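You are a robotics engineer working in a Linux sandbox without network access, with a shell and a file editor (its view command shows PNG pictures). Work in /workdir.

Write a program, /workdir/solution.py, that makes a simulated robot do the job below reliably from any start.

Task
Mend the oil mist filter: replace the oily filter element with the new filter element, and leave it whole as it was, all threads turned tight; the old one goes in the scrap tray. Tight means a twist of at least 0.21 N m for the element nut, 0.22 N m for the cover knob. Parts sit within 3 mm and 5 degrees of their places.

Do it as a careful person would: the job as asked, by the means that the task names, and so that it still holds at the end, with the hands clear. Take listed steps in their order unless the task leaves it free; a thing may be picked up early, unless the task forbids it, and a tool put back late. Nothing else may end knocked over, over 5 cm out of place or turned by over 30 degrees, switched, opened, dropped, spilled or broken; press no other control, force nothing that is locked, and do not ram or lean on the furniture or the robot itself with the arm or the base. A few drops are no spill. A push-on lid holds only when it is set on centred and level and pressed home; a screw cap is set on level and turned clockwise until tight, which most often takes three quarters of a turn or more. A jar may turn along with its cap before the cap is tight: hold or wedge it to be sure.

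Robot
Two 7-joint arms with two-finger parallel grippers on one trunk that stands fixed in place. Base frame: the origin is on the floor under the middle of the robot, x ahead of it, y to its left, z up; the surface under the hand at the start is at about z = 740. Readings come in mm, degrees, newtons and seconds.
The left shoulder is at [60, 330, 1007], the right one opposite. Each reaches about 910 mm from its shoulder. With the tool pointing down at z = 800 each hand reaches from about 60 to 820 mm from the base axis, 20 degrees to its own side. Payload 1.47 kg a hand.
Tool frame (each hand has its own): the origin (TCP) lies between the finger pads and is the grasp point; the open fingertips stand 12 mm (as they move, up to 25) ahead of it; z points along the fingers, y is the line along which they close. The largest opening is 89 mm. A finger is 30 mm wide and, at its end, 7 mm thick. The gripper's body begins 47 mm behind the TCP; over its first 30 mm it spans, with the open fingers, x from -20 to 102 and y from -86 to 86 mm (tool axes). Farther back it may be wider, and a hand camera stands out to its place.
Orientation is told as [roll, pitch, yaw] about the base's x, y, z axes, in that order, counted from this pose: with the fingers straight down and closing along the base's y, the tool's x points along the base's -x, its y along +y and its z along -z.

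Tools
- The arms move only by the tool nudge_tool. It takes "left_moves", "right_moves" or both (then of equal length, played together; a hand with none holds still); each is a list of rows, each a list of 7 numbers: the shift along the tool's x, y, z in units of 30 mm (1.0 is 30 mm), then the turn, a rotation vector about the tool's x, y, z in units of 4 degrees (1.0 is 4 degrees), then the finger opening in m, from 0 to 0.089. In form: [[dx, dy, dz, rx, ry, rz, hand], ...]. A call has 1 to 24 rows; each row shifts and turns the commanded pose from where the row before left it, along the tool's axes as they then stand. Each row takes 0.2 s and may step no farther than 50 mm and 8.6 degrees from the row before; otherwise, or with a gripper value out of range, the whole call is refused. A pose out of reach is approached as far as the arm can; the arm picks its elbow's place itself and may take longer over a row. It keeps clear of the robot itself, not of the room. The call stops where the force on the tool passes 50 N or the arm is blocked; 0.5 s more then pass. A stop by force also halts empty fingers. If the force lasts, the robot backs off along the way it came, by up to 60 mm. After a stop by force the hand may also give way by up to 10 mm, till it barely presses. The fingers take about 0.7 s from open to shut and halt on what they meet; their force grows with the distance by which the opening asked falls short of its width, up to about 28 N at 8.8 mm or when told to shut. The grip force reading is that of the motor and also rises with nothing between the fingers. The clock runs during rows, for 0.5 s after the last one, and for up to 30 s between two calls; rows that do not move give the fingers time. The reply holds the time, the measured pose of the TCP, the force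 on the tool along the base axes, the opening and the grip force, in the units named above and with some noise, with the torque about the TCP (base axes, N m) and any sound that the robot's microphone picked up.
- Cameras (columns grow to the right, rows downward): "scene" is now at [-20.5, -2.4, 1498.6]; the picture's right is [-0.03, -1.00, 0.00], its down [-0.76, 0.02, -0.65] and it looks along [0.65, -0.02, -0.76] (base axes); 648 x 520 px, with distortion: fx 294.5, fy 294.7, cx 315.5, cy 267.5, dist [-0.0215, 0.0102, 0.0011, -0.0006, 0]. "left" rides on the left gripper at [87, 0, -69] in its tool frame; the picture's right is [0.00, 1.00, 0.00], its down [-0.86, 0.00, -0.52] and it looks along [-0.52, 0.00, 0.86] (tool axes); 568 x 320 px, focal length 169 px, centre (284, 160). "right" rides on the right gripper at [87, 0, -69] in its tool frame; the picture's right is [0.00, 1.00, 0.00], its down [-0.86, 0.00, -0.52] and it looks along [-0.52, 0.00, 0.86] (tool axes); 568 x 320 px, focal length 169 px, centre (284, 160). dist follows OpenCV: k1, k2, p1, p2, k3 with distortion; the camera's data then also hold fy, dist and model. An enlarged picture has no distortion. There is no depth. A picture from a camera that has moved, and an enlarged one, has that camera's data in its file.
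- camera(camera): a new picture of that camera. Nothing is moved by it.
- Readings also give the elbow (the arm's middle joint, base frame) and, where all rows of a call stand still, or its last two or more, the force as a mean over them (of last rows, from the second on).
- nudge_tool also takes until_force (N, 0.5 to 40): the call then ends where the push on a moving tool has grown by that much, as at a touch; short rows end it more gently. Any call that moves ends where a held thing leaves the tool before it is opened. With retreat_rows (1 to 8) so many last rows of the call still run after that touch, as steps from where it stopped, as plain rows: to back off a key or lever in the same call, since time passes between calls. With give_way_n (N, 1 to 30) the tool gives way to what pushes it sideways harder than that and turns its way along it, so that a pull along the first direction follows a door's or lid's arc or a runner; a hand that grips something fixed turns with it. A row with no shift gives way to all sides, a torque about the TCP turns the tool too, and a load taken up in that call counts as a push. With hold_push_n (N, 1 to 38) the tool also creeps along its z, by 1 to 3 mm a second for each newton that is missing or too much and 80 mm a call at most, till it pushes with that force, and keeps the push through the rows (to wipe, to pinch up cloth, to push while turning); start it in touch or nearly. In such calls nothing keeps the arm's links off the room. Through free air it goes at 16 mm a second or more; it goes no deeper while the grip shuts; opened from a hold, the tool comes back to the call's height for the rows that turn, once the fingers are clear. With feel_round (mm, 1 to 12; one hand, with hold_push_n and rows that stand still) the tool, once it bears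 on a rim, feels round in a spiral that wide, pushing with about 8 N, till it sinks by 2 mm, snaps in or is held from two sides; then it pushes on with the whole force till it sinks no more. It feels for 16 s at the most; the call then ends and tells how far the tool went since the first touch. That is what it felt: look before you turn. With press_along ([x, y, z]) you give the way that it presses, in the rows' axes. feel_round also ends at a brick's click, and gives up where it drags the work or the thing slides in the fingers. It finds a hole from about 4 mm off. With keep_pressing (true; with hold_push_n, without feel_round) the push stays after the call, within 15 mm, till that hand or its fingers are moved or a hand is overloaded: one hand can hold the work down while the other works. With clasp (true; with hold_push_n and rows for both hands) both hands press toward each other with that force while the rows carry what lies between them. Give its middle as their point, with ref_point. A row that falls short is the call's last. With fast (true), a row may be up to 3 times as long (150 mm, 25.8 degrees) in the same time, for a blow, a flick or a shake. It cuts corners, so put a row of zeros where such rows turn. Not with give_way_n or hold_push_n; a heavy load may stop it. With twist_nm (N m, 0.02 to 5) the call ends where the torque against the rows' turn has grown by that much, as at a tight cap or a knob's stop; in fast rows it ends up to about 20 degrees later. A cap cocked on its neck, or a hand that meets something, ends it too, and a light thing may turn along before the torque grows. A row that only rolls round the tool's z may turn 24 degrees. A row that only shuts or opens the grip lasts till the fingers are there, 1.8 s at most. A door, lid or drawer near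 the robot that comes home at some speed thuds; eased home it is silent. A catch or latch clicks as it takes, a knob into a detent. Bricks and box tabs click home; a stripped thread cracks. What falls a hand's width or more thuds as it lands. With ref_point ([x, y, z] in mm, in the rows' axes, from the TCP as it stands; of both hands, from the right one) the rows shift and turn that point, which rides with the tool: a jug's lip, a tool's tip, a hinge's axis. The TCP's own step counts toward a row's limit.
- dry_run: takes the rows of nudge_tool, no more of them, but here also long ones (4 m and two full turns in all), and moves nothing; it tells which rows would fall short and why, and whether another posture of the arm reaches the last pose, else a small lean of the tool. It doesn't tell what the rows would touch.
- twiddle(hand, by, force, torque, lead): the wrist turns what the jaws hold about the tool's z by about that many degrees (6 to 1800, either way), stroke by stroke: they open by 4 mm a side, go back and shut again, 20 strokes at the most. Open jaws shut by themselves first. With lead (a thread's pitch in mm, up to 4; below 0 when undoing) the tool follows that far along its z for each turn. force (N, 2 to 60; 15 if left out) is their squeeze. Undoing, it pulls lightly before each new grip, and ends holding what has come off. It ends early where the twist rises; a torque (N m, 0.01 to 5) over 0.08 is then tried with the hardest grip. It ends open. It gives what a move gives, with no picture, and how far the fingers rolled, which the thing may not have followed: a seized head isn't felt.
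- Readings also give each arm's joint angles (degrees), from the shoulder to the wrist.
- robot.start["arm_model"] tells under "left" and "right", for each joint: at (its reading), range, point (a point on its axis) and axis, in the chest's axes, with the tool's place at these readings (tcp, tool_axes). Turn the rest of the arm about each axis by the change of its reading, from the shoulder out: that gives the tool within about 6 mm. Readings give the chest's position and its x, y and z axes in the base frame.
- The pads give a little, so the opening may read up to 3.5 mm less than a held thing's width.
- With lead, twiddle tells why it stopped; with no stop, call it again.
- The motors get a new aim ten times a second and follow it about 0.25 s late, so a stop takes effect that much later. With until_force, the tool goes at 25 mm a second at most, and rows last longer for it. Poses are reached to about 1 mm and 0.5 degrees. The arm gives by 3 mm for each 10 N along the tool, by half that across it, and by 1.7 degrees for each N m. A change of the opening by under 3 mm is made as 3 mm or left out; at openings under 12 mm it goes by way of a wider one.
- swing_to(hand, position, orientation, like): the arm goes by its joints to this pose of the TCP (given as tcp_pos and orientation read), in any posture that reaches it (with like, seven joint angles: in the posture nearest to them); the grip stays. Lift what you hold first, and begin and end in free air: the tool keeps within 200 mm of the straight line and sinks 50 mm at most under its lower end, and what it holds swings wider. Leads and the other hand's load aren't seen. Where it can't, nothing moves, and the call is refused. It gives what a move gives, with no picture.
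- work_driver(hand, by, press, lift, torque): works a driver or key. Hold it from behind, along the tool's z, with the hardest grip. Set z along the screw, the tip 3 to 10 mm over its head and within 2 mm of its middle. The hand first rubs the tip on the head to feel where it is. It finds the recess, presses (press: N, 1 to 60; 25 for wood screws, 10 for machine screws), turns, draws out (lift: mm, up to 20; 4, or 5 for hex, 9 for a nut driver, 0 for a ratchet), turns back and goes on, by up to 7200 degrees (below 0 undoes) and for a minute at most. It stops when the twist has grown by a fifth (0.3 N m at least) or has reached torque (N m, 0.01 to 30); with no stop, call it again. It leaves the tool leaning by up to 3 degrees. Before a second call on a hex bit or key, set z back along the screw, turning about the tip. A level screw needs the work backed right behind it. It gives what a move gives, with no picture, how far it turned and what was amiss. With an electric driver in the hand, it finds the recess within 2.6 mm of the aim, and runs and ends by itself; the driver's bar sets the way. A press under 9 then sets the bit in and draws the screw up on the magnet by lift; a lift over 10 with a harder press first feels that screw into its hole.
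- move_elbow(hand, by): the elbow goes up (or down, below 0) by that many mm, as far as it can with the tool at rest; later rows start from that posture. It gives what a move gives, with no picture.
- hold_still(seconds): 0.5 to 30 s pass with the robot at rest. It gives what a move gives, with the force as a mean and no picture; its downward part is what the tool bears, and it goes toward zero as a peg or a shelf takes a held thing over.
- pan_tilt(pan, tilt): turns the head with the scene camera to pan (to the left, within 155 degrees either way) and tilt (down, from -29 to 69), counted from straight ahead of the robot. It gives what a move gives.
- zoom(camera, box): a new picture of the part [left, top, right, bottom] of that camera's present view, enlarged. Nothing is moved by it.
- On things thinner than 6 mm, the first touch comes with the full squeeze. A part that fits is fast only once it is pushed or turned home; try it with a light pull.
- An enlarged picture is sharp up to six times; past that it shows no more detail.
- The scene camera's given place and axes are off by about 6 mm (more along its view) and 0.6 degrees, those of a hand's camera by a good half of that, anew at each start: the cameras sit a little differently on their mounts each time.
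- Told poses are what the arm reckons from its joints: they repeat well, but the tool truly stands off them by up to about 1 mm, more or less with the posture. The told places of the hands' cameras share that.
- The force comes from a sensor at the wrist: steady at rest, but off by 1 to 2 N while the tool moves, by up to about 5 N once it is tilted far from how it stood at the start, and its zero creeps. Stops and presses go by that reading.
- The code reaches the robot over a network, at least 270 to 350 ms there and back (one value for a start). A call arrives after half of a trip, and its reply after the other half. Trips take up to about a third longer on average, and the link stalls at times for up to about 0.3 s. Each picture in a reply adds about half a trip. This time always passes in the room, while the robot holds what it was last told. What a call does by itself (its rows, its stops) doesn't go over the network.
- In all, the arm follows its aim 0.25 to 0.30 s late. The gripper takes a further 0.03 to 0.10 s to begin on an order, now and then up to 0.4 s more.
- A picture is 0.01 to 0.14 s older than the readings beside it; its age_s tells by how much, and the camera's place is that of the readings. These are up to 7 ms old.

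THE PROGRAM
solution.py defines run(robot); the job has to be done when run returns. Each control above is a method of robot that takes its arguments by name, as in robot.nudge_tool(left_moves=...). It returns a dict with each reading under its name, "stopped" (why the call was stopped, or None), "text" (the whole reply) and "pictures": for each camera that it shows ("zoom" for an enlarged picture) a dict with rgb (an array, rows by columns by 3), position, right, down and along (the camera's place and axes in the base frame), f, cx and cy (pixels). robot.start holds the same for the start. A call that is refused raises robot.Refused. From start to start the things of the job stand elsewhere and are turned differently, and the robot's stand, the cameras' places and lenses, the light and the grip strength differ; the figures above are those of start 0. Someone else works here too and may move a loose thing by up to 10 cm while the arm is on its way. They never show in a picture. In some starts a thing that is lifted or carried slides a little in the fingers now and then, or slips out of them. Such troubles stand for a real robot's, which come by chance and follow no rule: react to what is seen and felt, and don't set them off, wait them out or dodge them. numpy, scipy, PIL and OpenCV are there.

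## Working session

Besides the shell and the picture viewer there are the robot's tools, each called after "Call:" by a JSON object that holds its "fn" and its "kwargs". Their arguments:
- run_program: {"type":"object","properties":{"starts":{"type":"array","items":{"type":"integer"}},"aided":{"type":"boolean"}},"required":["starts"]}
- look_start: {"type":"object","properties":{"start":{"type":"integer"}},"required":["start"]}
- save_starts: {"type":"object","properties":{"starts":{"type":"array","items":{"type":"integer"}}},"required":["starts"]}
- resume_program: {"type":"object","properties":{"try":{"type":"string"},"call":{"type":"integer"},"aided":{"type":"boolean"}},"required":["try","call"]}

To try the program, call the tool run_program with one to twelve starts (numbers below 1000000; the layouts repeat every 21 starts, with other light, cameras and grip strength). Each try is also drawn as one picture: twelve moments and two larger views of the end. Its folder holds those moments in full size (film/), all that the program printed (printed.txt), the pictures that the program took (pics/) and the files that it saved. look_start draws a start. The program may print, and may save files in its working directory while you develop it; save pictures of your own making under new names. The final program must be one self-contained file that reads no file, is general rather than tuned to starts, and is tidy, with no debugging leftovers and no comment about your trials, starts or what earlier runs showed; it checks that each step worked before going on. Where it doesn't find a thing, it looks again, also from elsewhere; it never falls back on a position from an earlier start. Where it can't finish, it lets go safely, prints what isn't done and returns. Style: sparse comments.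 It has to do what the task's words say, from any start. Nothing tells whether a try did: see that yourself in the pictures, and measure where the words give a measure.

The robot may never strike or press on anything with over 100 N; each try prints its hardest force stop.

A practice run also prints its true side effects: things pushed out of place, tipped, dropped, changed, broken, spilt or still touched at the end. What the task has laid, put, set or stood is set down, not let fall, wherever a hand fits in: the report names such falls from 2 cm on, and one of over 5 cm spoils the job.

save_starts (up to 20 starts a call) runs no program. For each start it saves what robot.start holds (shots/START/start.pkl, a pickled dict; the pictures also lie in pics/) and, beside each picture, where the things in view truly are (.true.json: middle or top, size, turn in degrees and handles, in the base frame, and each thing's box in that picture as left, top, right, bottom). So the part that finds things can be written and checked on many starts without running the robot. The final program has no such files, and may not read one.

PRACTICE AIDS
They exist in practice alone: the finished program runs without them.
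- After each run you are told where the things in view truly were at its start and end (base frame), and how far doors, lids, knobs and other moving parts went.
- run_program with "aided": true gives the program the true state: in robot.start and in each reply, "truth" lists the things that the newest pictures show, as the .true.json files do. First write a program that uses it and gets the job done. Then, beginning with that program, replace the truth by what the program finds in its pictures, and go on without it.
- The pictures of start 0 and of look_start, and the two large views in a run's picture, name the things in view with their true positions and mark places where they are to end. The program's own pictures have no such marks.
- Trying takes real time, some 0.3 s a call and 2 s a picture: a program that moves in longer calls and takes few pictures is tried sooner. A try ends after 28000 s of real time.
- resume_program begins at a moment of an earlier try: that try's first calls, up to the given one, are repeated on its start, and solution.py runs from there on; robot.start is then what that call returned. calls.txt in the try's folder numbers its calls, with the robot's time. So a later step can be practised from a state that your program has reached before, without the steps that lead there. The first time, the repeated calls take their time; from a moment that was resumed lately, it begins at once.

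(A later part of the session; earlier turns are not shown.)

View /workdir/pics/a.png

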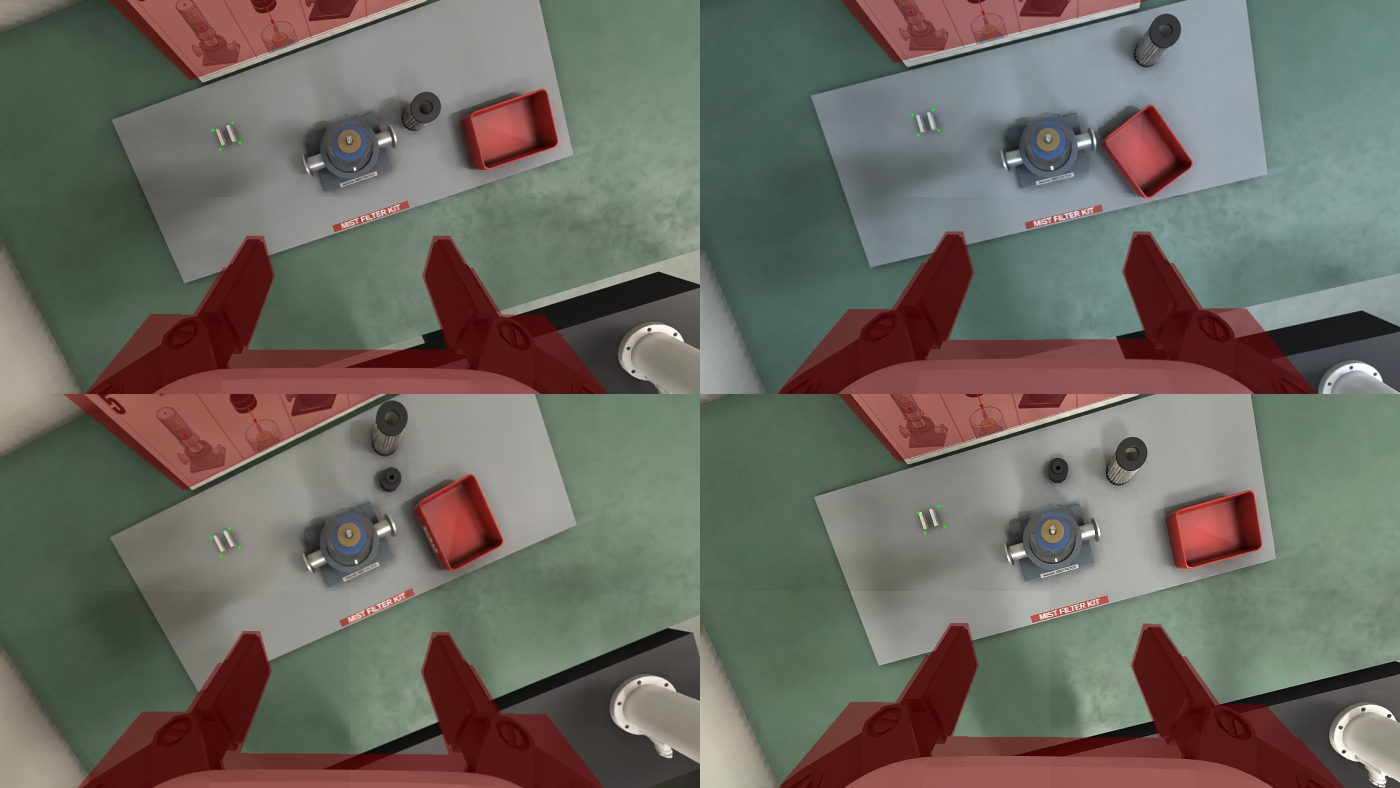

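```bash
cd /workdir && cat build.sh && wc -l src/*.py && cat dev/fault.py && cat src/a_head.py src/b_parts.py src/c_view.py
```

```text
#!/bin/bash
# build.sh [extra files]: final program, or with practice logging appended
cd /workdir
python3 - "$@" <<'P'
import sys,glob
s='\n\n\n'.join(open(f).read().strip('\n') for f in sorted(glob.glob('src/*.py')))+'\n'
for f in sys.argv[1:]: s+=open(f).read()
open('solution.py','w').write(s)
compile(s,'solution.py','exec');print(len(s.split('\n')),'lines')
P
   69 src/a_head.py
   95 src/b_parts.py
  181 src/c_view.py
  188 src/d_find.py
   87 src/e_hand.py
  189 src/f_arm.py
  179 src/g_bench.py
  570 src/h_job.py
 1558 total


_rng = np.random.default_rng(0); _plan = {}
def _mkplan(job):
    global _rng
    _rng = np.random.default_rng(int(sum(job.left.robot.start['left_tcp_pos']) * 10) + SEED)
    for k in _rng.permutation(len(WHO))[:NDROP]:
        part = WHO[k]
        _plan[part] = 'put_down' if part is OLD else 'put_on_rod' if part is NEW else _rng.choice(['put_down', 'put_on_rod'])
    builtins.print('plan', {p.name: str(w) for p, w in _plan.items()})
def fault(k):
    job = _S['job']
    if not _S.get('planned'): _S['planned'] = 1; _mkplan(job)
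    arm = job.arm; key = arm and f'{arm.side}_moves'
    if not arm or not arm.held or key not in k or 'until_force' in k or len(k[key]) < 5: return
    st = _S['stack']
    where = _plan.get(arm.held)
    if not where or 'insert' in st or 'catch_thread' in st: return
    if where not in st and not (arm.held is OLD and 'locate_tray' in st and _rng.random() < 0.6): return
    rows = k[key]; n = int(_rng.integers(1, min(len(rows), 17)))
    _log('FAULT drop', arm.held.name); builtins.print(f"{_S['t']:.0f} FAULT")
    del _plan[arm.held]
    wide = min((arm.opening + 14) / 1000, 0.089)
    tail = [r[:6] + [wide] for r in rows[n:n + 2]] + [[0] * 6 + [wide]] + [[0] * 7] * 4
    return {key: rows[:n] + tail}
SEED, NDROP, WHO = 1, 3, [KNOB, COVER, NUT, DISC, OLD, NEW]
"""Replaces the element of the oil mist filter. Lengths are in mm, angles in degrees, poses in the base frame."""
from collections import defaultdict, namedtuple
from functools import cache, cached_property

import cv2
import numpy as np
from scipy.optimize import least_squares
from scipy.spatial.transform import Rotation as Rot

UP = np.array([0.0, 0.0, 1.0])
TABLE, BOARD, BOARD_DEPTH = 740.0, 750.0, 330.0

Pose = namedtuple('Pose', 'centre axis')
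Tool = namedtuple('Tool', 'at axes')
Grasp = namedtuple('Grasp', 'tool grip gap')


class Trouble(Exception):
    """A step did not work."""


class Slipped(Trouble):
    """The hand has lost what it held."""


class Stuck(Trouble):
    """A part cannot be found or reached, so trying again is of no use."""


def norm(v):
    return np.linalg.norm(v, axis=-1)


def unit(v):
    return v / (norm(v)[..., None] + 1e-9)


def turn(axis, angle):
    return Rot.from_rotvec(np.multiply(axis, angle), degrees=True).as_matrix()


def angle_between(a, b):
    return np.degrees(np.arccos(np.clip(a @ b, -1, 1)))


def turn_onto(a, b):
    return turn(unit(np.cross(a, b)), angle_between(a, b))


def heading(angle):
    angle = np.radians(angle)
    return np.stack([np.cos(angle), np.sin(angle), np.zeros_like(angle)], -1)


def bearing_of(v):
    return np.degrees(np.arctan2(v[..., 1], v[..., 0]))


def wrap(angle):
    return (angle + 180) % 360 - 180


def grid(*ranges):
    return np.stack(np.meshgrid(*ranges, indexing='ij'), -1).reshape(-1, len(ranges))


BENCH = grid(np.arange(200.0, 1000, 2.5), np.arange(-500.0, 800, 2.5), [0.0]).reshape(320, 520, 3)


# The elevations of the eye from which a circle on a turned part can be seen.
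TOP, FOOT, SIDE, ANY = (-90, 180), (-180, 90), (-65, 65), (-180, 180)
TOP_FACE, FOOT_FACE, BOSS = (25, 155), (-155, -25), (-180, 22)

# Bounds of log brightness, log red/green and log blue/green, all against the grey board.
COLOURS = {
    'black': ((-9, -0.42), (-0.15, 0.13), (-0.13, 0.11)),
    'blue': ((-9, 9), (-9, -0.12), (0.2, 9)),
    'brass': ((-9, 9), (-0.08, 0.32), (-9, -0.22)),
    'brown': ((-9, 0), (0.25, 0.7), (-9, -0.22)),
    'pale': ((-0.5, 9), (-0.12, 0.13), (-0.2, 0.08)),
    'red': ((-9, 9), (0.4, 9), (-0.25, 0.4)),
    'green': ((-9, 9), (-9, -0.1), (-9, 0.05)),
    'grey': ((-1.2, 0.5), (-0.11, 0.11), (-0.11, 0.11)),
}


class Shape:
    """A turned shape: its circular edges, straight walls and painted circles, with heights counted from its middle."""

    def __init__(self, rings, walls=(), paint=()):
        self.rings, self.walls, self.paint = list(rings), list(walls), list(paint)

    def marks(self, step):
        """Rows of radius, height, bearing, lowest and highest eye, side of a wall (or 0) and colour (or -1)."""
        rows = []
        for r, h, seen, *colour in self.rings + self.paint:
            n = max(6, int(2 * np.pi * r / step / (2 if colour else 1)))
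            shade = list(COLOURS).index(colour[0]) if colour else -1
            rows += [(r, h, (k + 0.5) * 2 * np.pi / n, *np.radians(seen), 0, shade) for k in range(n)]
        for r, low, high in self.walls:
            n = max(1, round((high - low) / step))
            rows += [(r, low + (k + 0.5) * (high - low) / n, 0, -4, 4, side, -1) for k in range(n) for side in (-1, 1)]
        return np.array(rows, np.float32).T

    def raised(self, by):
        return Shape([(r, h + by, seen) for r, h, seen in self.rings], [(r, a + by, b + by) for r, a, b in self.walls],
                     [(r, h + by, seen, colour) for r, h, seen, colour in self.paint])

    def __add__(self, other):
        return Shape(self.rings + other.rings, self.walls + other.walls, self.paint + other.paint)


def element_shape(pleats):
    return Shape([(22.6, 30, TOP), (22.6, -30, FOOT), (9.7, 30, TOP_FACE), (9.7, -30, FOOT_FACE), (21.5, 26, SIDE),
                  (21.5, -26, SIDE), (10, -30, (91, 107)), (10, 30, (-107, -91))], [(22.5, -30, 30)],
                 [(17, 30, TOP_FACE, 'black'), (17, -30, FOOT_FACE, 'black'),
                  (21, 12, SIDE, pleats), (21, 0, SIDE, pleats), (21, -12, SIDE, pleats)])


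KNOB_SHAPE = Shape([(16.4, 10.4, (-60, 65)), (16.4, 10.4, (120, 180)), (17.6, 8.5, (85, 120)), (17.2, -6, FOOT),
                    (17.4, 2, (-45, 45)), (8.3, -10.5, BOSS), (3.6, -10.5, FOOT_FACE)], [(17.6, -6, 9)],
                   [(11, 10.5, TOP_FACE, 'black'), (13, -6.5, FOOT_FACE, 'black'), (17, 2, SIDE, 'black')])
NUT_SHAPE = Shape([(13.6, 8, TOP), (4.7, 8, TOP_FACE), (13.6, -4, FOOT), (7.5, -8, BOSS), (4.7, -8, FOOT_FACE)],
                  [(13.8, -4, 8)], [(9, 8, TOP_FACE, 'brass'), (11, -4, FOOT_FACE, 'brass'), (13.5, 2, SIDE, 'brass')])
DISC_SHAPE = Shape([(21.3, 3.7, TOP), (5.8, 3.7, TOP_FACE), (21.5, -3.7, FOOT), (5.8, -3.7, FOOT_FACE)], [(22, -4, 4)],
                   [(14, 4, TOP_FACE, 'blue'), (14, -4, FOOT_FACE, 'blue'), (22, 0, SIDE, 'blue')])
COVER_SHAPE = Shape([(28.7, 45.5, ANY), (26, 45.5, (70, 125)), (3.7, 48, (70, 110)), (34, -48, FOOT), (33.5, -44, TOP),
                     (26, -48, FOOT_FACE), (26, -48, (91, 115)), (29.8, -48, (91, 115))], [(29, -42, 46)])
HOUSING_SHAPE = Shape([(45.8, 57, TOP), (36.5, 58, TOP_FACE)])
ROD_SHAPE = Shape([(2.6, 157, TOP)], [(3, 138, 156)])
FILTER_SHAPE = HOUSING_SHAPE + KNOB_SHAPE.raised(158.5) + Shape([(21.5, 120, TOP)], [(29, 60, 146)], [(19, 120, ANY, 'blue')])
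ROD_TOP, PITCH, STROKE = 157.0, 1.0, 300
LEAD = PITCH * STROKE / 360
TIGHT = 0.235


class Part:
    """A part of the filter. Fitted, its middle is `seat` over the board; `thread` is the length that it screws down.

    It is worked with the TCP `hold` over its middle and the fingers upright, or leaning by at least `tilt`.
    A match that scores over `sure` leaves no doubt that it is seen.
    """

    def __init__(self, name, shape, radius, half, seat, tilt, hold, thread=0, symmetric=False, sure=0.39):
        self.name, self.shape, self.radius, self.half, self.seat = name, shape, radius, half, seat
        self.tilt, self.hold, self.thread, self.symmetric, self.sure = tilt, hold, thread, symmetric, sure
        self.girth = max(radius, *(ring[0] for ring in shape.rings))
        self.size = np.hypot(radius, half)
        self.gap = 2 * self.girth + 16
        self.overlap = half + 22 - hold

    def depth(self, rise):
        """How far its lowest point lies under its middle, given the upward share of its axis."""
        return self.half * np.abs(rise) + self.girth * np.sqrt(np.maximum(1 - np.square(rise), 0))


KNOB = Part('cover knob', KNOB_SHAPE, 18, 10.5, 158.5, 0, 16.7, thread=6)
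COVER = Part('filter cover', COVER_SHAPE, 29, 48, 100, 20, 30, sure=0.31)
NUT = Part('element nut', NUT_SHAPE, 14, 8, 128, 0, 19.7, thread=7)
DISC = Part('pressure disc', DISC_SHAPE, 22, 4, 116, 0, 20.9, symmetric=True)
OLD = Part('oily element', element_shape('brown'), 23, 30, 82, 30, 29, symmetric=True)
NEW = Part('new element', element_shape('pale'), 23, 30, 82, 20, 31, symmetric=True)


class View:
    """A picture with its camera. The mount is the camera's error of place and aim; the white is the board's colour."""

    def __init__(self, picture, mount, white):
        self.rgb = np.asarray(picture['rgb'], np.float32)
        self.told_at = np.array(picture['position'], float)
        self.told_axes = Rot.from_matrix(np.array([picture[k] for k in ('right', 'down', 'along')]).T).as_matrix()
        self.f, self.mid = picture['f'], np.array([picture['cx'], picture['cy']], float)
        self.white = white
        self.blind = np.zeros(self.rgb.shape[:2], np.uint8)
        self.cues = {}
        self.correct(mount)

    def correct(self, mount):
        self.at = self.told_at + self.told_axes @ mount[:3]
        self.axes = self.told_axes @ turn(mount[3:], 1)

    def project(self, points):
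        v = (points - self.at) @ self.axes
        return v[..., :2] / np.maximum(v[..., 2:], 1.0) * self.f + self.mid - 0.5

    def ground(self, uv, z):
        uv = (np.asarray(uv, float) + 0.5 - self.mid) / self.f
        ray = np.concatenate([uv, np.ones(uv.shape[:-1] + (1,))], -1) @ self.axes.T
        return self.at + ray * (z - self.at[2]) / np.minimum(ray[..., 2:], -1e-3)

    def scale(self, point):
        return self.f / max((point - self.at) @ self.axes[:, 2], 20.0)

    def hide(self, points):
        hull = cv2.convexHull(np.clip(self.project(points), -9999, 9999).astype(np.int32))
        cv2.fillConvexPoly(self.blind, hull, 1)

    def pixels(self, uv):
        """The row and column of each place, and whether the picture shows the room there."""
        height, width = self.blind.shape
        col = np.clip(uv[..., 0] + 0.5, 0, width - 1).astype(np.int32)
        row = np.clip(uv[..., 1] + 0.5, 0, height - 1).astype(np.int32)
        return row, col, (col > 1) & (row > 1) & (col < width - 2) & (row < height - 2) & (self.blind[row, col] == 0)

    @cached_property
    def smooth(self):
        return cv2.GaussianBlur(self.rgb, (0, 0), 1.0)

    def sample(self, uv):
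        uv = uv.astype(np.float32)
        return cv2.remap(self.smooth, uv[..., 0], uv[..., 1], cv2.INTER_LINEAR, borderMode=cv2.BORDER_REPLICATE)

    @cached_property
    def colours(self):
        r, g, b = np.log((self.smooth + 4) / (self.white + 4)).transpose(2, 0, 1)
        features = ((r + g + b) / 3, 0.25), (r - g, 0.1), (b - g, 0.1)
        return {name: np.prod([np.clip(0.5 + np.minimum(x - low, high - x) / soft, 0, 1)
                               for (x, soft), (low, high) in zip(features, bounds)], 0).astype(np.float32)
                for name, bounds in COLOURS.items()}

    def cue_maps(self, slack):
        """Edge evidence in eight directions, spread over the slack (pixels) and less in clutter; then the colours."""
        slack = int(np.clip(round(slack), 1, 12))
        if slack not in self.cues:
            shade = np.log(cv2.GaussianBlur(self.rgb, (0, 0), 0.6 + 0.12 * slack) + 25)
            gx, gy = cv2.Sobel(shade, -1, 1, 0), cv2.Sobel(shade, -1, 0, 1)
            slope = np.array([norm(gx * np.sin(a) - gy * np.cos(a)) for a in np.arange(8) * np.pi / 8], np.float32)
            edges = np.maximum(slope - np.roll(slope, 4, 0), 0) ** 2
            edges /= edges + (2.5 * np.median(slope[:, ::4, ::4]) + 0.02) ** 2
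            edges *= (slope.max(0) / (cv2.dilate(slope.max(0), np.ones((3, 3))) + 1e-6)) ** 3
            pad = cv2.getStructuringElement(cv2.MORPH_ELLIPSE, (slack + 1 | 1,) * 2)
            edges = np.array([cv2.GaussianBlur(cv2.dilate(e, pad), (0, 0), 0.4 + 0.25 * slack) for e in edges])
            clutter = cv2.GaussianBlur(edges.mean(0), (0, 0), 6 + 3 * slack)
            self.cues[slack] = np.concatenate([edges - clutter, list(self.colours.values())])
        return self.cues[slack]


def outline(marks, centres, axes, eye):
    """For each pose: the points of the marks, their tangents, and whether they show to the eye."""
    r, h, bearing, low, high, side, _ = marks
    to_eye = (eye - centres).astype(np.float32)
    axes = axes.astype(np.float32)
    above = (to_eye * axes).sum(-1, keepdims=True)
    radial = to_eye - above * axes + np.float32([1e-3, 2e-3, 3e-3])
    away = norm(radial)[:, None]
    frame = np.stack([unit(radial), np.cross(axes, unit(radial)), axes], 1)
    wall = side != 0
    bearing = bearing + side * np.arccos(np.minimum(r / away, 1))
    c, s = np.cos(bearing), np.sin(bearing)
    elevation = np.arctan2(above - h, away * c - r)
    shows = (elevation >= low) & (elevation <= high) & (~wall | (away > 1.2 * r))
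    points = np.stack([r * c, r * s, h + 0 * c], -1) @ frame + centres[:, None].astype(np.float32)
    return points, np.stack([-s * ~wall, c * ~wall, wall + 0 * c], -1) @ frame, shows


def tally(view, marks, centres, axes, slack, scale):
    """For each pose and each of the view's cues: how much of it is found under the marks, and how much was sought."""
    maps, colour = view.cue_maps(2 * slack * scale), marks[6].astype(np.int32)
    points, tangents, shows = outline(marks, centres, axes, view.at)
    uv = view.project(points)
    run = view.project(points + tangents) - uv
    direction = np.round(np.arctan2(run[..., 1], run[..., 0]) * (8 / np.pi)).astype(np.int32) % 8
    cue, (row, col, in_view) = np.where(colour < 0, direction, 8 + colour), view.pixels(uv)
    weight = shows * np.where(colour < 0, norm(run) / scale, 1) * np.where(in_view, 1, 0.25)
    slots = (cue + len(maps) * np.arange(len(cue))[:, None]).ravel()
    return np.array([np.bincount(slots, amount.ravel(), len(cue) * len(maps)).reshape(len(cue), -1)
                     for amount in (maps[cue, row, col] * in_view * weight, weight)])


def match(views, shape, centres, axes, slack, step=8.0, all_round=False):
    """How well the pictures bear out the shape in each pose, from 0 to 1; edges may be off by the slack.

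    Judged all round, the direction with the fewest edges counts for half, which rules out long straight things.
    """
    marks = shape.marks(step)
    scales = [view.scale(np.median(centres, 0)) for view in views]
    paint, scores = 8 + np.unique(marks[6][marks[6] >= 0]).astype(int), []
    blend = np.cos(np.subtract.outer(range(8), range(8)) * np.pi / 8) ** 4
    for k in range(0, len(centres), 2000):
        found, sought = sum(tally(view, marks, centres[k:k + 2000], axes[k:k + 2000], slack, scale)
                            for view, scale in zip(views, scales))
        edges = found[:, :8].sum(1) / (sought[:, :8].sum(1) + 1e-6)
        if all_round:
            edges = (edges + (found[:, :8] @ blend / (sought[:, :8] @ blend + 1e-6)).min(1)) / 2
        scores.append(edges * np.prod(0.25 + 0.75 * (found[:, paint] + 1.6) / (sought[:, paint] + 2), 1))
    return np.concatenate(scores)


def find_edges(view, uv, normal, reach):
    """Along each normal, the offset (pixels) of the likeliest edge within reach, and its strength from 0 to 1."""
    steps = np.arange(-np.ceil(reach) - 2, np.ceil(reach) + 2.1, 0.5)
    along = np.stack([-normal[:, 1], normal[:, 0]], -1)
    line = uv[:, None] + normal[:, None] * steps[None, :, None]
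    shade = sum(view.sample(line + k * along[:, None]) for k in (-2.0, 0.0, 2.0)) / 3
    slope = norm(shade[:, 4:] - shade[:, :-4])
    steps = steps[2:-2]
    strength = slope / (slope + 3.0 + 0.02 * shade.mean((1, 2))[:, None])
    peak = np.zeros_like(slope, bool)
    peak[:, 1:-1] = (slope[:, 1:-1] >= slope[:, :-2]) & (slope[:, 1:-1] > slope[:, 2:])
    best = np.argmax(peak * (0.02 * np.log1p(slope) + strength) * np.exp(-0.35 * (steps / reach) ** 2), 1)
    best = np.clip(best, 1, len(steps) - 2)
    row = np.arange(len(uv))
    a, b, c = slope[row, best - 1], slope[row, best], slope[row, best + 1]
    shift = np.clip(0.25 * (a - c) / np.minimum(a - 2 * b + c, -1e-6), -0.5, 0.5)
    return steps[best] + shift, strength[row, best] * peak[row, best]


def fit_edges(views, shape, place, start, spread, reaches=(2.5, 1.8, 1.2, 0.8), usual=0.0):
    """Fits the numbers that place() makes a pose of, near their usual values, so that the outline lies on edges."""
    marks = shape.marks(1.5)
    marks = marks[:, marks[6] < 0]
    x = np.array(start, float)
    for reach in reaches:
        centre, axis = place(x)
        found = []
        for view in views:
            points, tangents, shows = (a[0] for a in outline(marks, centre[None], axis[None], view.at))
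            uv, scale = view.project(points), view.scale(centre)
            run = view.project(points + 0.2 * tangents) - uv
            keep = shows & view.pixels(uv)[2]
            if keep.sum() > 10:
                uv, run = uv[keep], run[keep]
                normal = unit(run[:, ::-1] * [1, -1])
                shift, strength = find_edges(view, uv, normal, max(reach * scale, 1.5))
                weight = strength ** 2 * np.minimum(norm(run) * 5 / scale, 1)
                soft = np.full(len(uv), np.hypot(0.15 + 0.2 * reach, 0.6 / scale))
                found.append((view, points[keep] - centre, uv + normal * shift[:, None], normal / scale, weight, soft))
        if not found:
            break
        weight, soft = (np.concatenate([f[k] for f in found]) for k in (4, 5))

        def misses(y):
            c, a = place(y)
            lean = turn_onto(axis, a)
            return np.concatenate([((v.project(c + off @ lean.T) - uv) * n).sum(1) for v, off, uv, n, *_ in found])

        prior = 8.0 / np.square(spread)
        for _ in range(4):
            miss = misses(x)
            slope = np.array([misses(x + d) - miss for d in 0.05 * np.eye(len(x))]) / 0.05
            pull = slope * weight / (1 + (miss / soft) ** 2) ** 2 / soft ** 2
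            x = x - np.linalg.solve(pull @ slope.T + np.diag(prior), pull @ miss + prior * (x - usual))
    return x
```

```bash
cd /workdir && cat src/d_find.py
```

```text
def best_upright(views, shape, centre, reach, slack):
    """The best matching place for an upright shape at the centre's height and within reach of it, with its score."""
    span = np.arange(-reach, reach + 0.1, slack)
    centres = centre + grid(span, span, [0.0])
    scores = match(views, shape, centres, np.tile(UP, (len(centres), 1)), slack, min(3 + 2 * slack, 8))
    return centres[scores.argmax()], scores.max()


def score_of(views, shape, pose, all_round=False):
    return float(match(views, shape, pose.centre[None], pose.axis[None], 0.8, 3.0, all_round)[0])


def calibrate(views, filter_at):
    """Finds the filter's place and the camera's mount from views of the knob taken all round it."""
    knob = filter_at + KNOB.seat * UP
    seen = [v.project(best_upright([v], KNOB.shape, knob, 20, 1.0)[0] + KNOB.half * UP) for v in views]
    start, spread = np.r_[filter_at, np.zeros(6)], np.array([10, 10, 2, 4, 4, 4, 0.4, 0.4, 0.4])

    def place(x):
        for view in views:
            view.correct(x[3:])
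        return Pose(x[:3], UP)

    def misses(x):
        top = place(x).centre + (KNOB.seat + KNOB.half) * UP
        return np.concatenate([(v.project(top) - uv) / v.scale(top) for v, uv in zip(views, seen)] + [(x - start) / spread])

    x = least_squares(misses, start, loss='soft_l1').x
    shape = KNOB.shape.raised(KNOB.seat) + HOUSING_SHAPE
    x = fit_edges(views, shape, place, x, spread, (3, 2.5, 2, 1.5, 1, 0.8), start)
    knob = Pose(place(x).centre + KNOB.seat * UP, UP)
    return x[:3], x[3:], min(score_of([v], KNOB.shape, knob) for v in views)


def evolve(views, part, centres, axes, floor, slacks):
    """Breeds the best of the given poses into ever better ones, none of them under the floor."""
    rng = np.random.default_rng(0)
    for slack in slacks:
        centres[:, 2] = np.maximum(centres[:, 2], floor(centres) + part.depth(axes[:, 2]) - 3)
        best = np.argsort(-match(views, part.shape, centres, axes, slack, 3 + 1.5 * slack, True))[:60].repeat(40)
        stray = rng.uniform(0, slack, (len(best), 1)) * (np.arange(len(best)) % 40 > 0)[:, None]
        centres = centres[best] + stray * rng.normal(size=(len(best), 3))
        axes = unit(axes[best] + stray * 1.5 / part.size * rng.normal(size=(len(best), 3)))
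    return fit_pose(views, part.shape, Pose(centres[0], axes[0]))


def fit_pose(views, shape, pose, shift=(3, 3, 3), lean=5.0):
    """Refines a pose, which is expected to be right within the given shifts and lean."""
    across = turn_onto(UP, pose.axis * np.copysign(1, pose.axis[2]))[:, :2]

    def place(x):
        return Pose(pose.centre + x[:3], turn(across @ x[3:], 1) @ pose.axis)

    return place(fit_edges(views, shape, place, np.zeros(5), np.r_[shift, lean, lean]))


def fit_grip(view, part, tool, grip):
    """How the part lies in the fingers. Only clear evidence counts for a slide, and clearer still for a twist."""
    pitch = pitch_of(grip)
    ways = np.array([pitched(pitch + 90), grip.axis])

    def slid(x):
        return Pose(grip.centre + x[..., :2] @ ways, pitched(pitch + x[..., 2]))

    def place(x):
        return Pose(tool.at + slid(x).centre @ tool.axes.T, slid(x).axis @ tool.axes.T)

    twists = [-24, -18, -13, -9, -6, -3, 0, 3, 6, 9, 13, 18, 24]
    slides = grid(np.arange(-14, 14.1), np.arange(-max(round(part.overlap), 14), 8.1), twists)
    odd = np.abs(slides) > [1.5, 1.5, 1]
    scores = match([view], part.shape, *place(slides), 0.8, 4.0) * (1 - odd @ [0.08, 0.1, 0.12] - 0.004 * norm(slides))
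    best = slides[scores.argmax()]
    x = fit_edges([view], part.shape, place, best, np.where(odd[scores.argmax()], 2, [1, 0.5, 0.4]), (1.2, 0.8, 0.5), best)
    return slid(x) if score_of([view], part.shape, place(x)) > 0.15 else grip


def board_colour(view):
    """The colour of the grey board: that of most of the bench in front of the robot that is not green."""
    row, col, in_view = view.pixels(view.project(grid(np.arange(480, 800, 8.0), np.arange(-150, 450, 8.0), [BOARD])))
    rgb = view.smooth[row[in_view], col[in_view]]
    return np.median(rgb[rgb[:, 1] < 0.53 * (rgb[:, 0] + rgb[:, 2])], 0)


def plan_view(view, values, z):
    """The values that the picture has over the bench's map at this height; 0 where it shows nothing."""
    row, col, in_view = view.pixels(view.project(BENCH + z * UP))
    return values[row, col] * in_view


def patches(mask):
    """The outlines of a map's patches in the base frame, the largest first."""
    mask = cv2.morphologyEx(mask.astype(np.uint8), cv2.MORPH_CLOSE, np.ones((3, 3)))
    mask = cv2.morphologyEx(mask, cv2.MORPH_OPEN, np.ones((5, 5)))
    found = sorted(cv2.findContours(mask, cv2.RETR_EXTERNAL, cv2.CHAIN_APPROX_NONE)[0], key=cv2.contourArea, reverse=True)
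    return [BENCH[c[:, 0, 1], c[:, 0, 0], :2].astype(np.float32) for c in found]


class Box:
    """An upright box round the given outline, with its longer side first."""

    def __init__(self, points, low, high):
        middle, (a, b), yaw = cv2.minAreaRect(points)
        self.centre = np.array([*middle, (low + high) / 2])
        self.half = np.array([max(a, b), min(a, b), high - low]) / 2
        self.axes = turn(UP, yaw if a > b else yaw + 90)

    def corners(self, margin=0.0):
        return self.centre + (grid((-1, 1), (-1, 1), (-1, 1)) * (self.half + margin)) @ self.axes.T

    def outside(self, points):
        """How far the points lie outside the box's ground plan."""
        return (np.abs((points - self.centre) @ self.axes) - self.half)[..., :2].max(-1)


def find_tray(view):
    red = view.colours['red']
    for points in patches(np.minimum(plan_view(view, red, BOARD + 2), plan_view(view, red, BOARD + 35)) > 0.5):
        tray = Box(points, BOARD, BOARD + 35)
        if norm(tray.half[:2] - [63, 48]) < 12:
            return tray
    return None


def find_board(view, filter_at):
    """The board, with its axes to the left and to the back. Its far side merges with the leaflet and is reckoned."""
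    for points in patches((plan_view(view, view.colours['grey'], BOARD) > 0.5) & (BENCH[..., 0] < filter_at[0] + 110)):
        board = Box(points, TABLE, BOARD)
        if board.outside(filter_at) < 0 and board.half[0] > 250:
            board.axes[:, :2] *= np.sign([board.axes[1, 0], board.axes[0, 1]])
            board.centre += (BOARD_DEPTH / 2 - board.half[1]) * board.axes[:, 1]
            board.half[1] = BOARD_DEPTH / 2
            return board
    return None


def find_bare(view):
    """Where the bench's map shows bare board or table."""
    rough = norm(cv2.morphologyEx(np.log(view.smooth + 25), cv2.MORPH_GRADIENT, np.ones((3, 3))))
    return plan_view(view, (rough < 0.13) & (np.maximum(view.colours['grey'], view.colours['green']) > 0.3), BOARD)


def resting_poses(view, part, floor, count):
    """The likeliest poses, well apart, of the part standing or lying on the given points of the floor."""
    large = part.size > 30
    ways = [(part.half, UP), (part.half, -UP)] + [(part.girth, a) for a in heading(np.arange(0, 180, 12 if large else 20))]
    tints = [view.colours[mark[3]] for mark in part.shape.paint] or [np.ones_like(view.blind)]
    tinted = cv2.dilate(np.max(tints, 0), np.ones((9, 9))) > 0.5
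    centres, axes = [], []
    for height, axis in ways:
        row, col, in_view = view.pixels(view.project(floor + height * UP))
        centres.append(floor[in_view & tinted[row, col]] + height * UP)
        axes.append(np.tile(axis, (len(centres[-1]), 1)))
    centres, axes = np.vstack(centres), np.vstack(axes)
    scores = match([view], part.shape, centres, axes, 2.5, part.size / 5, True) if len(centres) else np.zeros(1)
    poses = []
    while len(poses) < count and scores.max() > 0.05:
        poses.append(Pose(centres[scores.argmax()], axes[scores.argmax()]))
        scores[norm(centres - poses[-1].centre) < part.size] = 0
    return poses


def any_pose(views, part, near, bench):
    """The best pose of the part: on its seat, or on the first view's line of sight to a point."""
    rng, count, poses = np.random.default_rng(0), 12000, [fit_pose(views, part.shape, bench.seat(part, part.thread))]
    sight, floor = views[0].at - near, bench.floor
    top = BOARD + 215 if norm((near - bench.filter_at)[:2]) < 110 else BOARD + 70
    for low, high in ((0.97, 1), (0.5, 0.97), (0, 0.5)):
        centres = near + (rng.uniform(TABLE, top, (count, 1)) - near[2]) * sight / sight[2]
        centres += rng.normal(size=(count, 3)) * part.size * [0.3, 0.3, 0]
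        rise = rng.uniform(low, high, (count, 1))
        axes = rise * UP + np.sqrt(1 - rise ** 2) * heading(rng.uniform(0, 360, count))
        poses.append(evolve(views, part, centres, axes, floor, (5.0, 4.0, 3.0, 2.0, 1.4, 1.0, 1.0)))
        if not part.symmetric:
            centre, axis = poses[-1]
            shifts = np.linspace(-8, 8, 100)[:, None] * axis
            poses.append(evolve(views, part, centre + shifts, np.tile(-axis, (100, 1)), floor, (2.0, 1.4, 1.0, 1.0)))
    return max(poses, key=lambda pose: way_up_score(views, part, pose))


def way_up_score(views, part, pose):
    """The score of a pose, with more weight on the boss under a knob or nut where that should be in sight."""
    score = score_of(views, part.shape, pose, True)
    boss = Shape([ring for ring in part.shape.rings if ring[2] == BOSS])
    if boss.rings and any(unit(v.at - pose.centre) @ pose.axis < 0.1 for v in views):
        score += score_of(views, boss, pose) - 0.2
    return score
```

```bash
cd /workdir && cat src/e_hand.py src/f_arm.py
```

```text
DOWN = np.diag([-1.0, 1.0, -1.0])
CAMERA = Tool(np.array([86.7, 0.0, -69.3]), Rot.from_euler('xyz', [-31.14, 0, 90], degrees=True).as_matrix())
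ROW_UNITS = np.array([30, 30, 30, 4, 4, 4, 1000])


def facing(bearing, tilt=0.0):
    """Tool axes with the camera towards the bearing and the fingers leaning that way by the tilt."""
    return turn(UP, bearing) @ turn([0, -1, 0], tilt) @ turn(UP, 180) @ DOWN


def facing_of(tool):
    return bearing_of(tool.axes[:, 1]) + 90


def rotation(a, b):
    return Rot.from_matrix(a.axes.T @ b.axes).as_rotvec(degrees=True)


def alike(tool, others):
    return any(norm(tool.at - other.at) < 25 and norm(rotation(tool, other)) < 20 for other in others)


def between(a, b, share):
    return Tool(a.at + share * (b.at - a.at), a.axes @ turn(rotation(a, b), share))


def raised(tool, by):
    return Tool(tool.at + by * UP, tool.axes)


def carried(tool, grip):
    """The pose of a part that has the given pose in the tool frame."""
    return Pose(tool.at + tool.axes @ grip.centre, tool.axes @ grip.axis)


def holding(centre, axes, grip):
    """The tool that has a part, held in the given grip, at the centre."""
    return Tool(centre - axes @ grip.centre, axes)


def pitched(pitch):
    """A part's axis in the tool frame; upright when the fingers lean by the same angle."""
    return heading(pitch)[..., [1, 2, 0]] * [1, 1, -1]


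def pitch_of(grip):
    return np.degrees(np.arctan2(grip.axis[0], -grip.axis[2]))


def working_grip(part, pitch=0):
    return Pose(-part.hold * pitched(pitch), pitched(pitch))


def tips(opening):
    """How far the fingertips stand ahead of the TCP."""
    return np.sqrt(55 ** 2 - (opening / 2 - 9.035) ** 2) - 30.04


def hand_blocks(opening):
    """The corners of the pads, links and palm in the tool frame."""
    end, inner = tips(opening), opening / 2
    blocks = [grid((-15.5, 15.5), (inner - 0.5, inner + 8), (end - 55, end + 0.5)),
              grid((-11, 11), (inner, inner + 13), (end - 55, end - 16)),
              np.vstack([grid((-12, 12), (inner + 5, inner + 28), (end - 60, end - 38)), grid((-14, 14), (15, 66), (-85,))])]
    return blocks + [b * [1, -1, 1] for b in blocks] + [grid((-20, 36), (-48, 48), (-70, -47))]


@cache
def hand_points(*openings):
    """Points all over the hand with its camera and wrist, in the tool frame."""
    blocks = [grid((36, 102), (-35, 35), (-90, -47)), grid((-60, -25), (-22, 22), (-135, -82)),
              grid((-42, 42), (-48, 48), (-250, -110))]
    blocks += [block for opening in openings for block in hand_blocks(opening)]
    share = np.linspace(0, 1, 9)[:, None, None, None]
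    return np.unique(np.vstack([(share * b + (1 - share) * b[:, None]).reshape(-1, 3) for b in blocks]), axis=0)


def cylinder(pose, radius, half):
    across = turn_onto(UP, pose.axis * np.copysign(1, pose.axis[2]))
    rim = radius * heading(np.arange(0, 360, 20)) @ across.T
    return pose.centre + np.vstack([rim + half * pose.axis, rim - half * pose.axis])


def part_points(part, pose):
    return np.vstack([cylinder(pose, r * part.girth, h * part.half) for r in (0.15, 0.55, 1) for h in (0, 0.33, 0.67, 1)])


class Arm:
    """One arm with its gripper and camera. The aim is the commanded pose, the tool the measured one."""

    def __init__(self, robot, side):
        self.robot, self.side = robot, side
        self.shoulder = np.array([60.0, 330.0 if side == 'left' else -330.0, 1007.0])
        at = np.array([520, 0.4 * self.shoulder[1], 1070])
        self.home = Tool(at, facing(self.bearing(at), 35))
        self.mount, self.white, self.offsets = np.zeros(6), np.ones(3), []
        self.held, self.grip, self.gap = None, None, 89.0
        self.read(robot.start)
        self.aim = self.tool

    def read(self, reply):
        names = 'tcp_pos', 'orientation', 'wrist_force', 'torque', 'opening', 'joint angles'
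        at, angles, force, torque, self.opening, joints = (reply[f'{self.side}_{name}'] for name in names)
        self.tool = Tool(np.array(at), Rot.from_euler('xyz', angles, degrees=True).as_matrix() @ DOWN)
        self.force, self.twist, self.wrist = np.array(force), torque[2], joints[6]
        self.wound = abs(joints[2]) > 90 or joints[3] < 10 or abs(joints[4]) > 120 or joints[5] < 5

    def bearing(self, point):
        return bearing_of(point - self.shoulder)

    def spin(self, tool):
        """How far the hand is turned from having its camera away from the shoulder."""
        return wrap(facing_of(tool) - self.bearing(tool.at))

    def posture(self, tool):
        """The distance from shoulder to wrist, and the wrist's bend in the arm's plane and across it."""
        out, fingers = heading(self.bearing(tool.at)), tool.axes[:, 2]
        tilt = np.arctan2(fingers @ out, -fingers[2])
        wrist = tool.at - self.shoulder - 247 * fingers - 76 * (np.cos(tilt) * out + np.sin(tilt) * UP)
        stretch = norm(wrist)
        forearm = np.arctan2(wrist[2], wrist @ out) - np.arccos(min((351 ** 2 + stretch ** 2 - 298 ** 2) / 702 / stretch, 1))
        return stretch, np.degrees(forearm - tilt) + 77.3, 90 - angle_between(fingers, np.cross(UP, out))

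    def strain(self, tool):
        """A cost for poses near the ends of the arm's range, or with a straight wrist at or just over them."""
        spin, (stretch, bend, skew) = abs(self.spin(tool)), self.posture(tool)
        if spin > 160 or not 230 < stretch < 640:
            return np.inf
        straight = max(18 - np.hypot(max(bend, -bend - 20, 0), skew), 0)
        return spin / 15 + max(stretch - 595, 300 - stretch, 0) / 3 + straight

    def rows(self, tools, step=45.0, swing=8.4):
        rows = []
        for a, b in zip([self.aim, *tools], tools):
            twist = rotation(a, b)
            n = int(max(1, np.ceil(norm(b.at - a.at) / step), np.ceil(norm(twist) / swing)))
            rows += [[*(b.at - a.at) / n @ a.axes @ turn(twist, k / n), *twist / n, self.gap] for k in range(n)]
        return rows

    def roll_rows(self, angle, rate=24.0):
        n = max(1, int(np.ceil(abs(angle) / rate)))
        return n * [[0, 0, 0, 0, 0, angle / n, self.gap]]

    def rest_rows(self, count):
        return count * self.roll_rows(0)

    def moves(self, rows):
        return {f'{self.side}_moves': (np.array(rows) / ROW_UNITS).tolist()}

    def play(self, rows, **stops):
        """Runs rows of shift, turn and opening, and tells whether they were stopped."""
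        for k in range(0, len(rows), 24):
            reply = self.robot.nudge_tool(**self.moves(rows[k:k + 24]), **stops)
            self.read(reply)
            for row in rows[k:k + 24]:
                self.aim = Tool(self.aim.at + self.aim.axes @ row[:3], self.aim.axes @ turn(row[3:6], 1))
            if reply['stopped'] or norm(self.aim.at - self.tool.at) > 7:
                self.aim = self.tool
            if self.held and (self.opening < 2 * self.held.radius - 8 or 'left the tool' in (reply['stopped'] or '')):
                self.held = None
                raise Slipped('it slipped out of the fingers')
            if reply['stopped']:
                return True
        return False

    def move(self, *tools, step=45.0, rest=0):
        if self.play(self.rows(tools, step) + self.rest_rows(rest)):
            raise Trouble('the arm was stopped on its way')

    def reaches(self, tools):
        return 'fall short' not in self.robot.dry_run(**self.moves(self.rows(tools, 1000, 90)))['text']

    def settle(self, tool, within=0.5):
        """Goes to the pose and makes up for the joints' friction."""
        for _ in range(4):
            miss = norm((self.tool.at - tool.at) * [1, 1, 0.5])
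            if miss < within and norm(rotation(self.tool, tool)) < within:
                break
            if norm(self.aim.at - tool.at) < 0.1 and miss < 4:
                self.aim = between(self.aim, self.tool, 0.8)
            self.move(tool, step=15, rest=2)
        if norm(self.tool.at - tool.at) > 3.5:
            raise Trouble('the hand does not come to rest where it should')
        self.aim = tool

    def feel(self, z, step=4.0, force=4.0):
        """Goes straight up or down to the height, and tells whether it met something first."""
        goal = raised(self.aim, z - self.aim.at[2])
        for attempt in range(4):
            before = self.tool.at[2]
            if not self.play(self.rows([goal], step if attempt == 0 else min(step, 3)), until_force=force):
                return False
            self.aim = raised(goal, self.tool.at[2] - z)
            if attempt and abs(self.tool.at[2] - before) < 1.5:
                break
        return True

    def fingers(self, gap):
        self.gap = min(gap, 89.0)
        self.play(self.rest_rows(1))

    def shut_on(self, part, grip):
        self.fingers(0)
        if not 2 * part.radius - 4 < self.opening < 2 * part.girth + 3:
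            raise Trouble('the fingers did not close on it')
        self.held, self.grip = part, grip

    def release(self, gap):
        self.held = None
        self.fingers(gap)

    def points(self):
        """Points all over the hand and its load, in the tool frame."""
        hand = hand_points(round(self.opening), round(self.gap or self.opening))
        return np.vstack([hand, part_points(self.held, self.grip)]) if self.held else hand

    def headroom(self):
        """The height to keep over other things; a load may slide down unnoticed."""
        return max(20, self.held.overlap + 6) if self.held else 20

    def swing(self, tool):
        """Swings the arm to a pose high over the bench, with its joints unwound."""
        angles = Rot.from_matrix(tool.axes @ DOWN).as_euler('xyz', degrees=True)
        self.read(self.robot.swing_to(hand=self.side, position=tool.at.tolist(), orientation=angles.tolist(),
                                      like=[20, -10, 0, 120, 0, 40, 0]))
        self.aim = tool if norm(self.tool.at - tool.at) < 7 else self.tool
        self.move(self.aim, rest=2)

    def retire(self):
        """Takes the hand up and back to its own side."""
        rest = Tool(np.array([250, 1.36 * self.shoulder[1], 1100]), facing(facing_of(self.aim)))
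        self.move(raised(self.aim, max(1000 - self.aim.at[2], 0)))
        self.move(rest)
        if norm(self.tool.at - rest.at) > 60:
            self.swing(Tool(rest.at, facing(self.bearing(rest.at))))

    def picture(self, box=None):
        if box is None:
            return self.robot.camera(camera=self.side)['pictures'][self.side]
        return self.robot.zoom(camera=self.side, box=[int(edge) for edge in box])['pictures']['zoom']

    def view(self, picture):
        """Makes a view of a picture. Its camera's place also gives a fresher reading of the tool."""
        axes = Rot.from_matrix(np.array([picture[k] for k in ('right', 'down', 'along')]).T).as_matrix() @ CAMERA.axes.T
        at = picture['position'] - axes @ CAMERA.at
        self.offsets.append(at - self.tool.at)
        offset = np.median(self.offsets, 0)
        self.tool = Tool(at - offset, axes)
        view = View({**picture, 'position': picture['position'] - offset}, self.mount, self.white)
        for block in hand_blocks(self.opening):
            view.hide(self.tool.at + block @ axes.T)
        return view

    def look(self, point=None, size=None):
        """A view of the hand's camera, enlarged to be `size` high around the point if one is given."""
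        if point is None:
            return self.view(self.picture())
        v = ((point - self.tool.at) @ self.tool.axes - CAMERA.at) @ CAMERA.axes
        mid, depth = np.array([284, 160]), max(v[2], 20)
        half = mid * np.clip(169 * size / depth / 320, 1 / 6, 1)
        centre = np.clip(mid + 169 * v[:2] / depth, half, 2 * mid - half)
        return self.view(self.picture([*centre - half, *centre + half]))

    def look_wide(self):
        """The camera's whole view, pieced together from four enlarged quarters."""
        whole, quarters = self.picture(), []
        for top, left in grid((0, 160), (0, 284)):
            rgb = self.picture([left, top, left + 284, top + 160])['rgb']
            quarters.append(rgb * (whole['rgb'][top:top + 160, left:left + 284].mean() / rgb.mean()))
        rgb = np.vstack([np.hstack(quarters[:2]), np.hstack(quarters[2:])])
        return self.view({**whole, 'rgb': rgb, **{k: 2 * whole[k] for k in ('f', 'cx', 'cy')}})

    def measure_grip(self):
        """Looks how the held part lies in the fingers now."""
        view = self.look(carried(self.tool, self.grip).centre, 40 + 2 * self.held.size)
        self.grip = fit_grip(view, self.held, self.tool, self.grip)
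```

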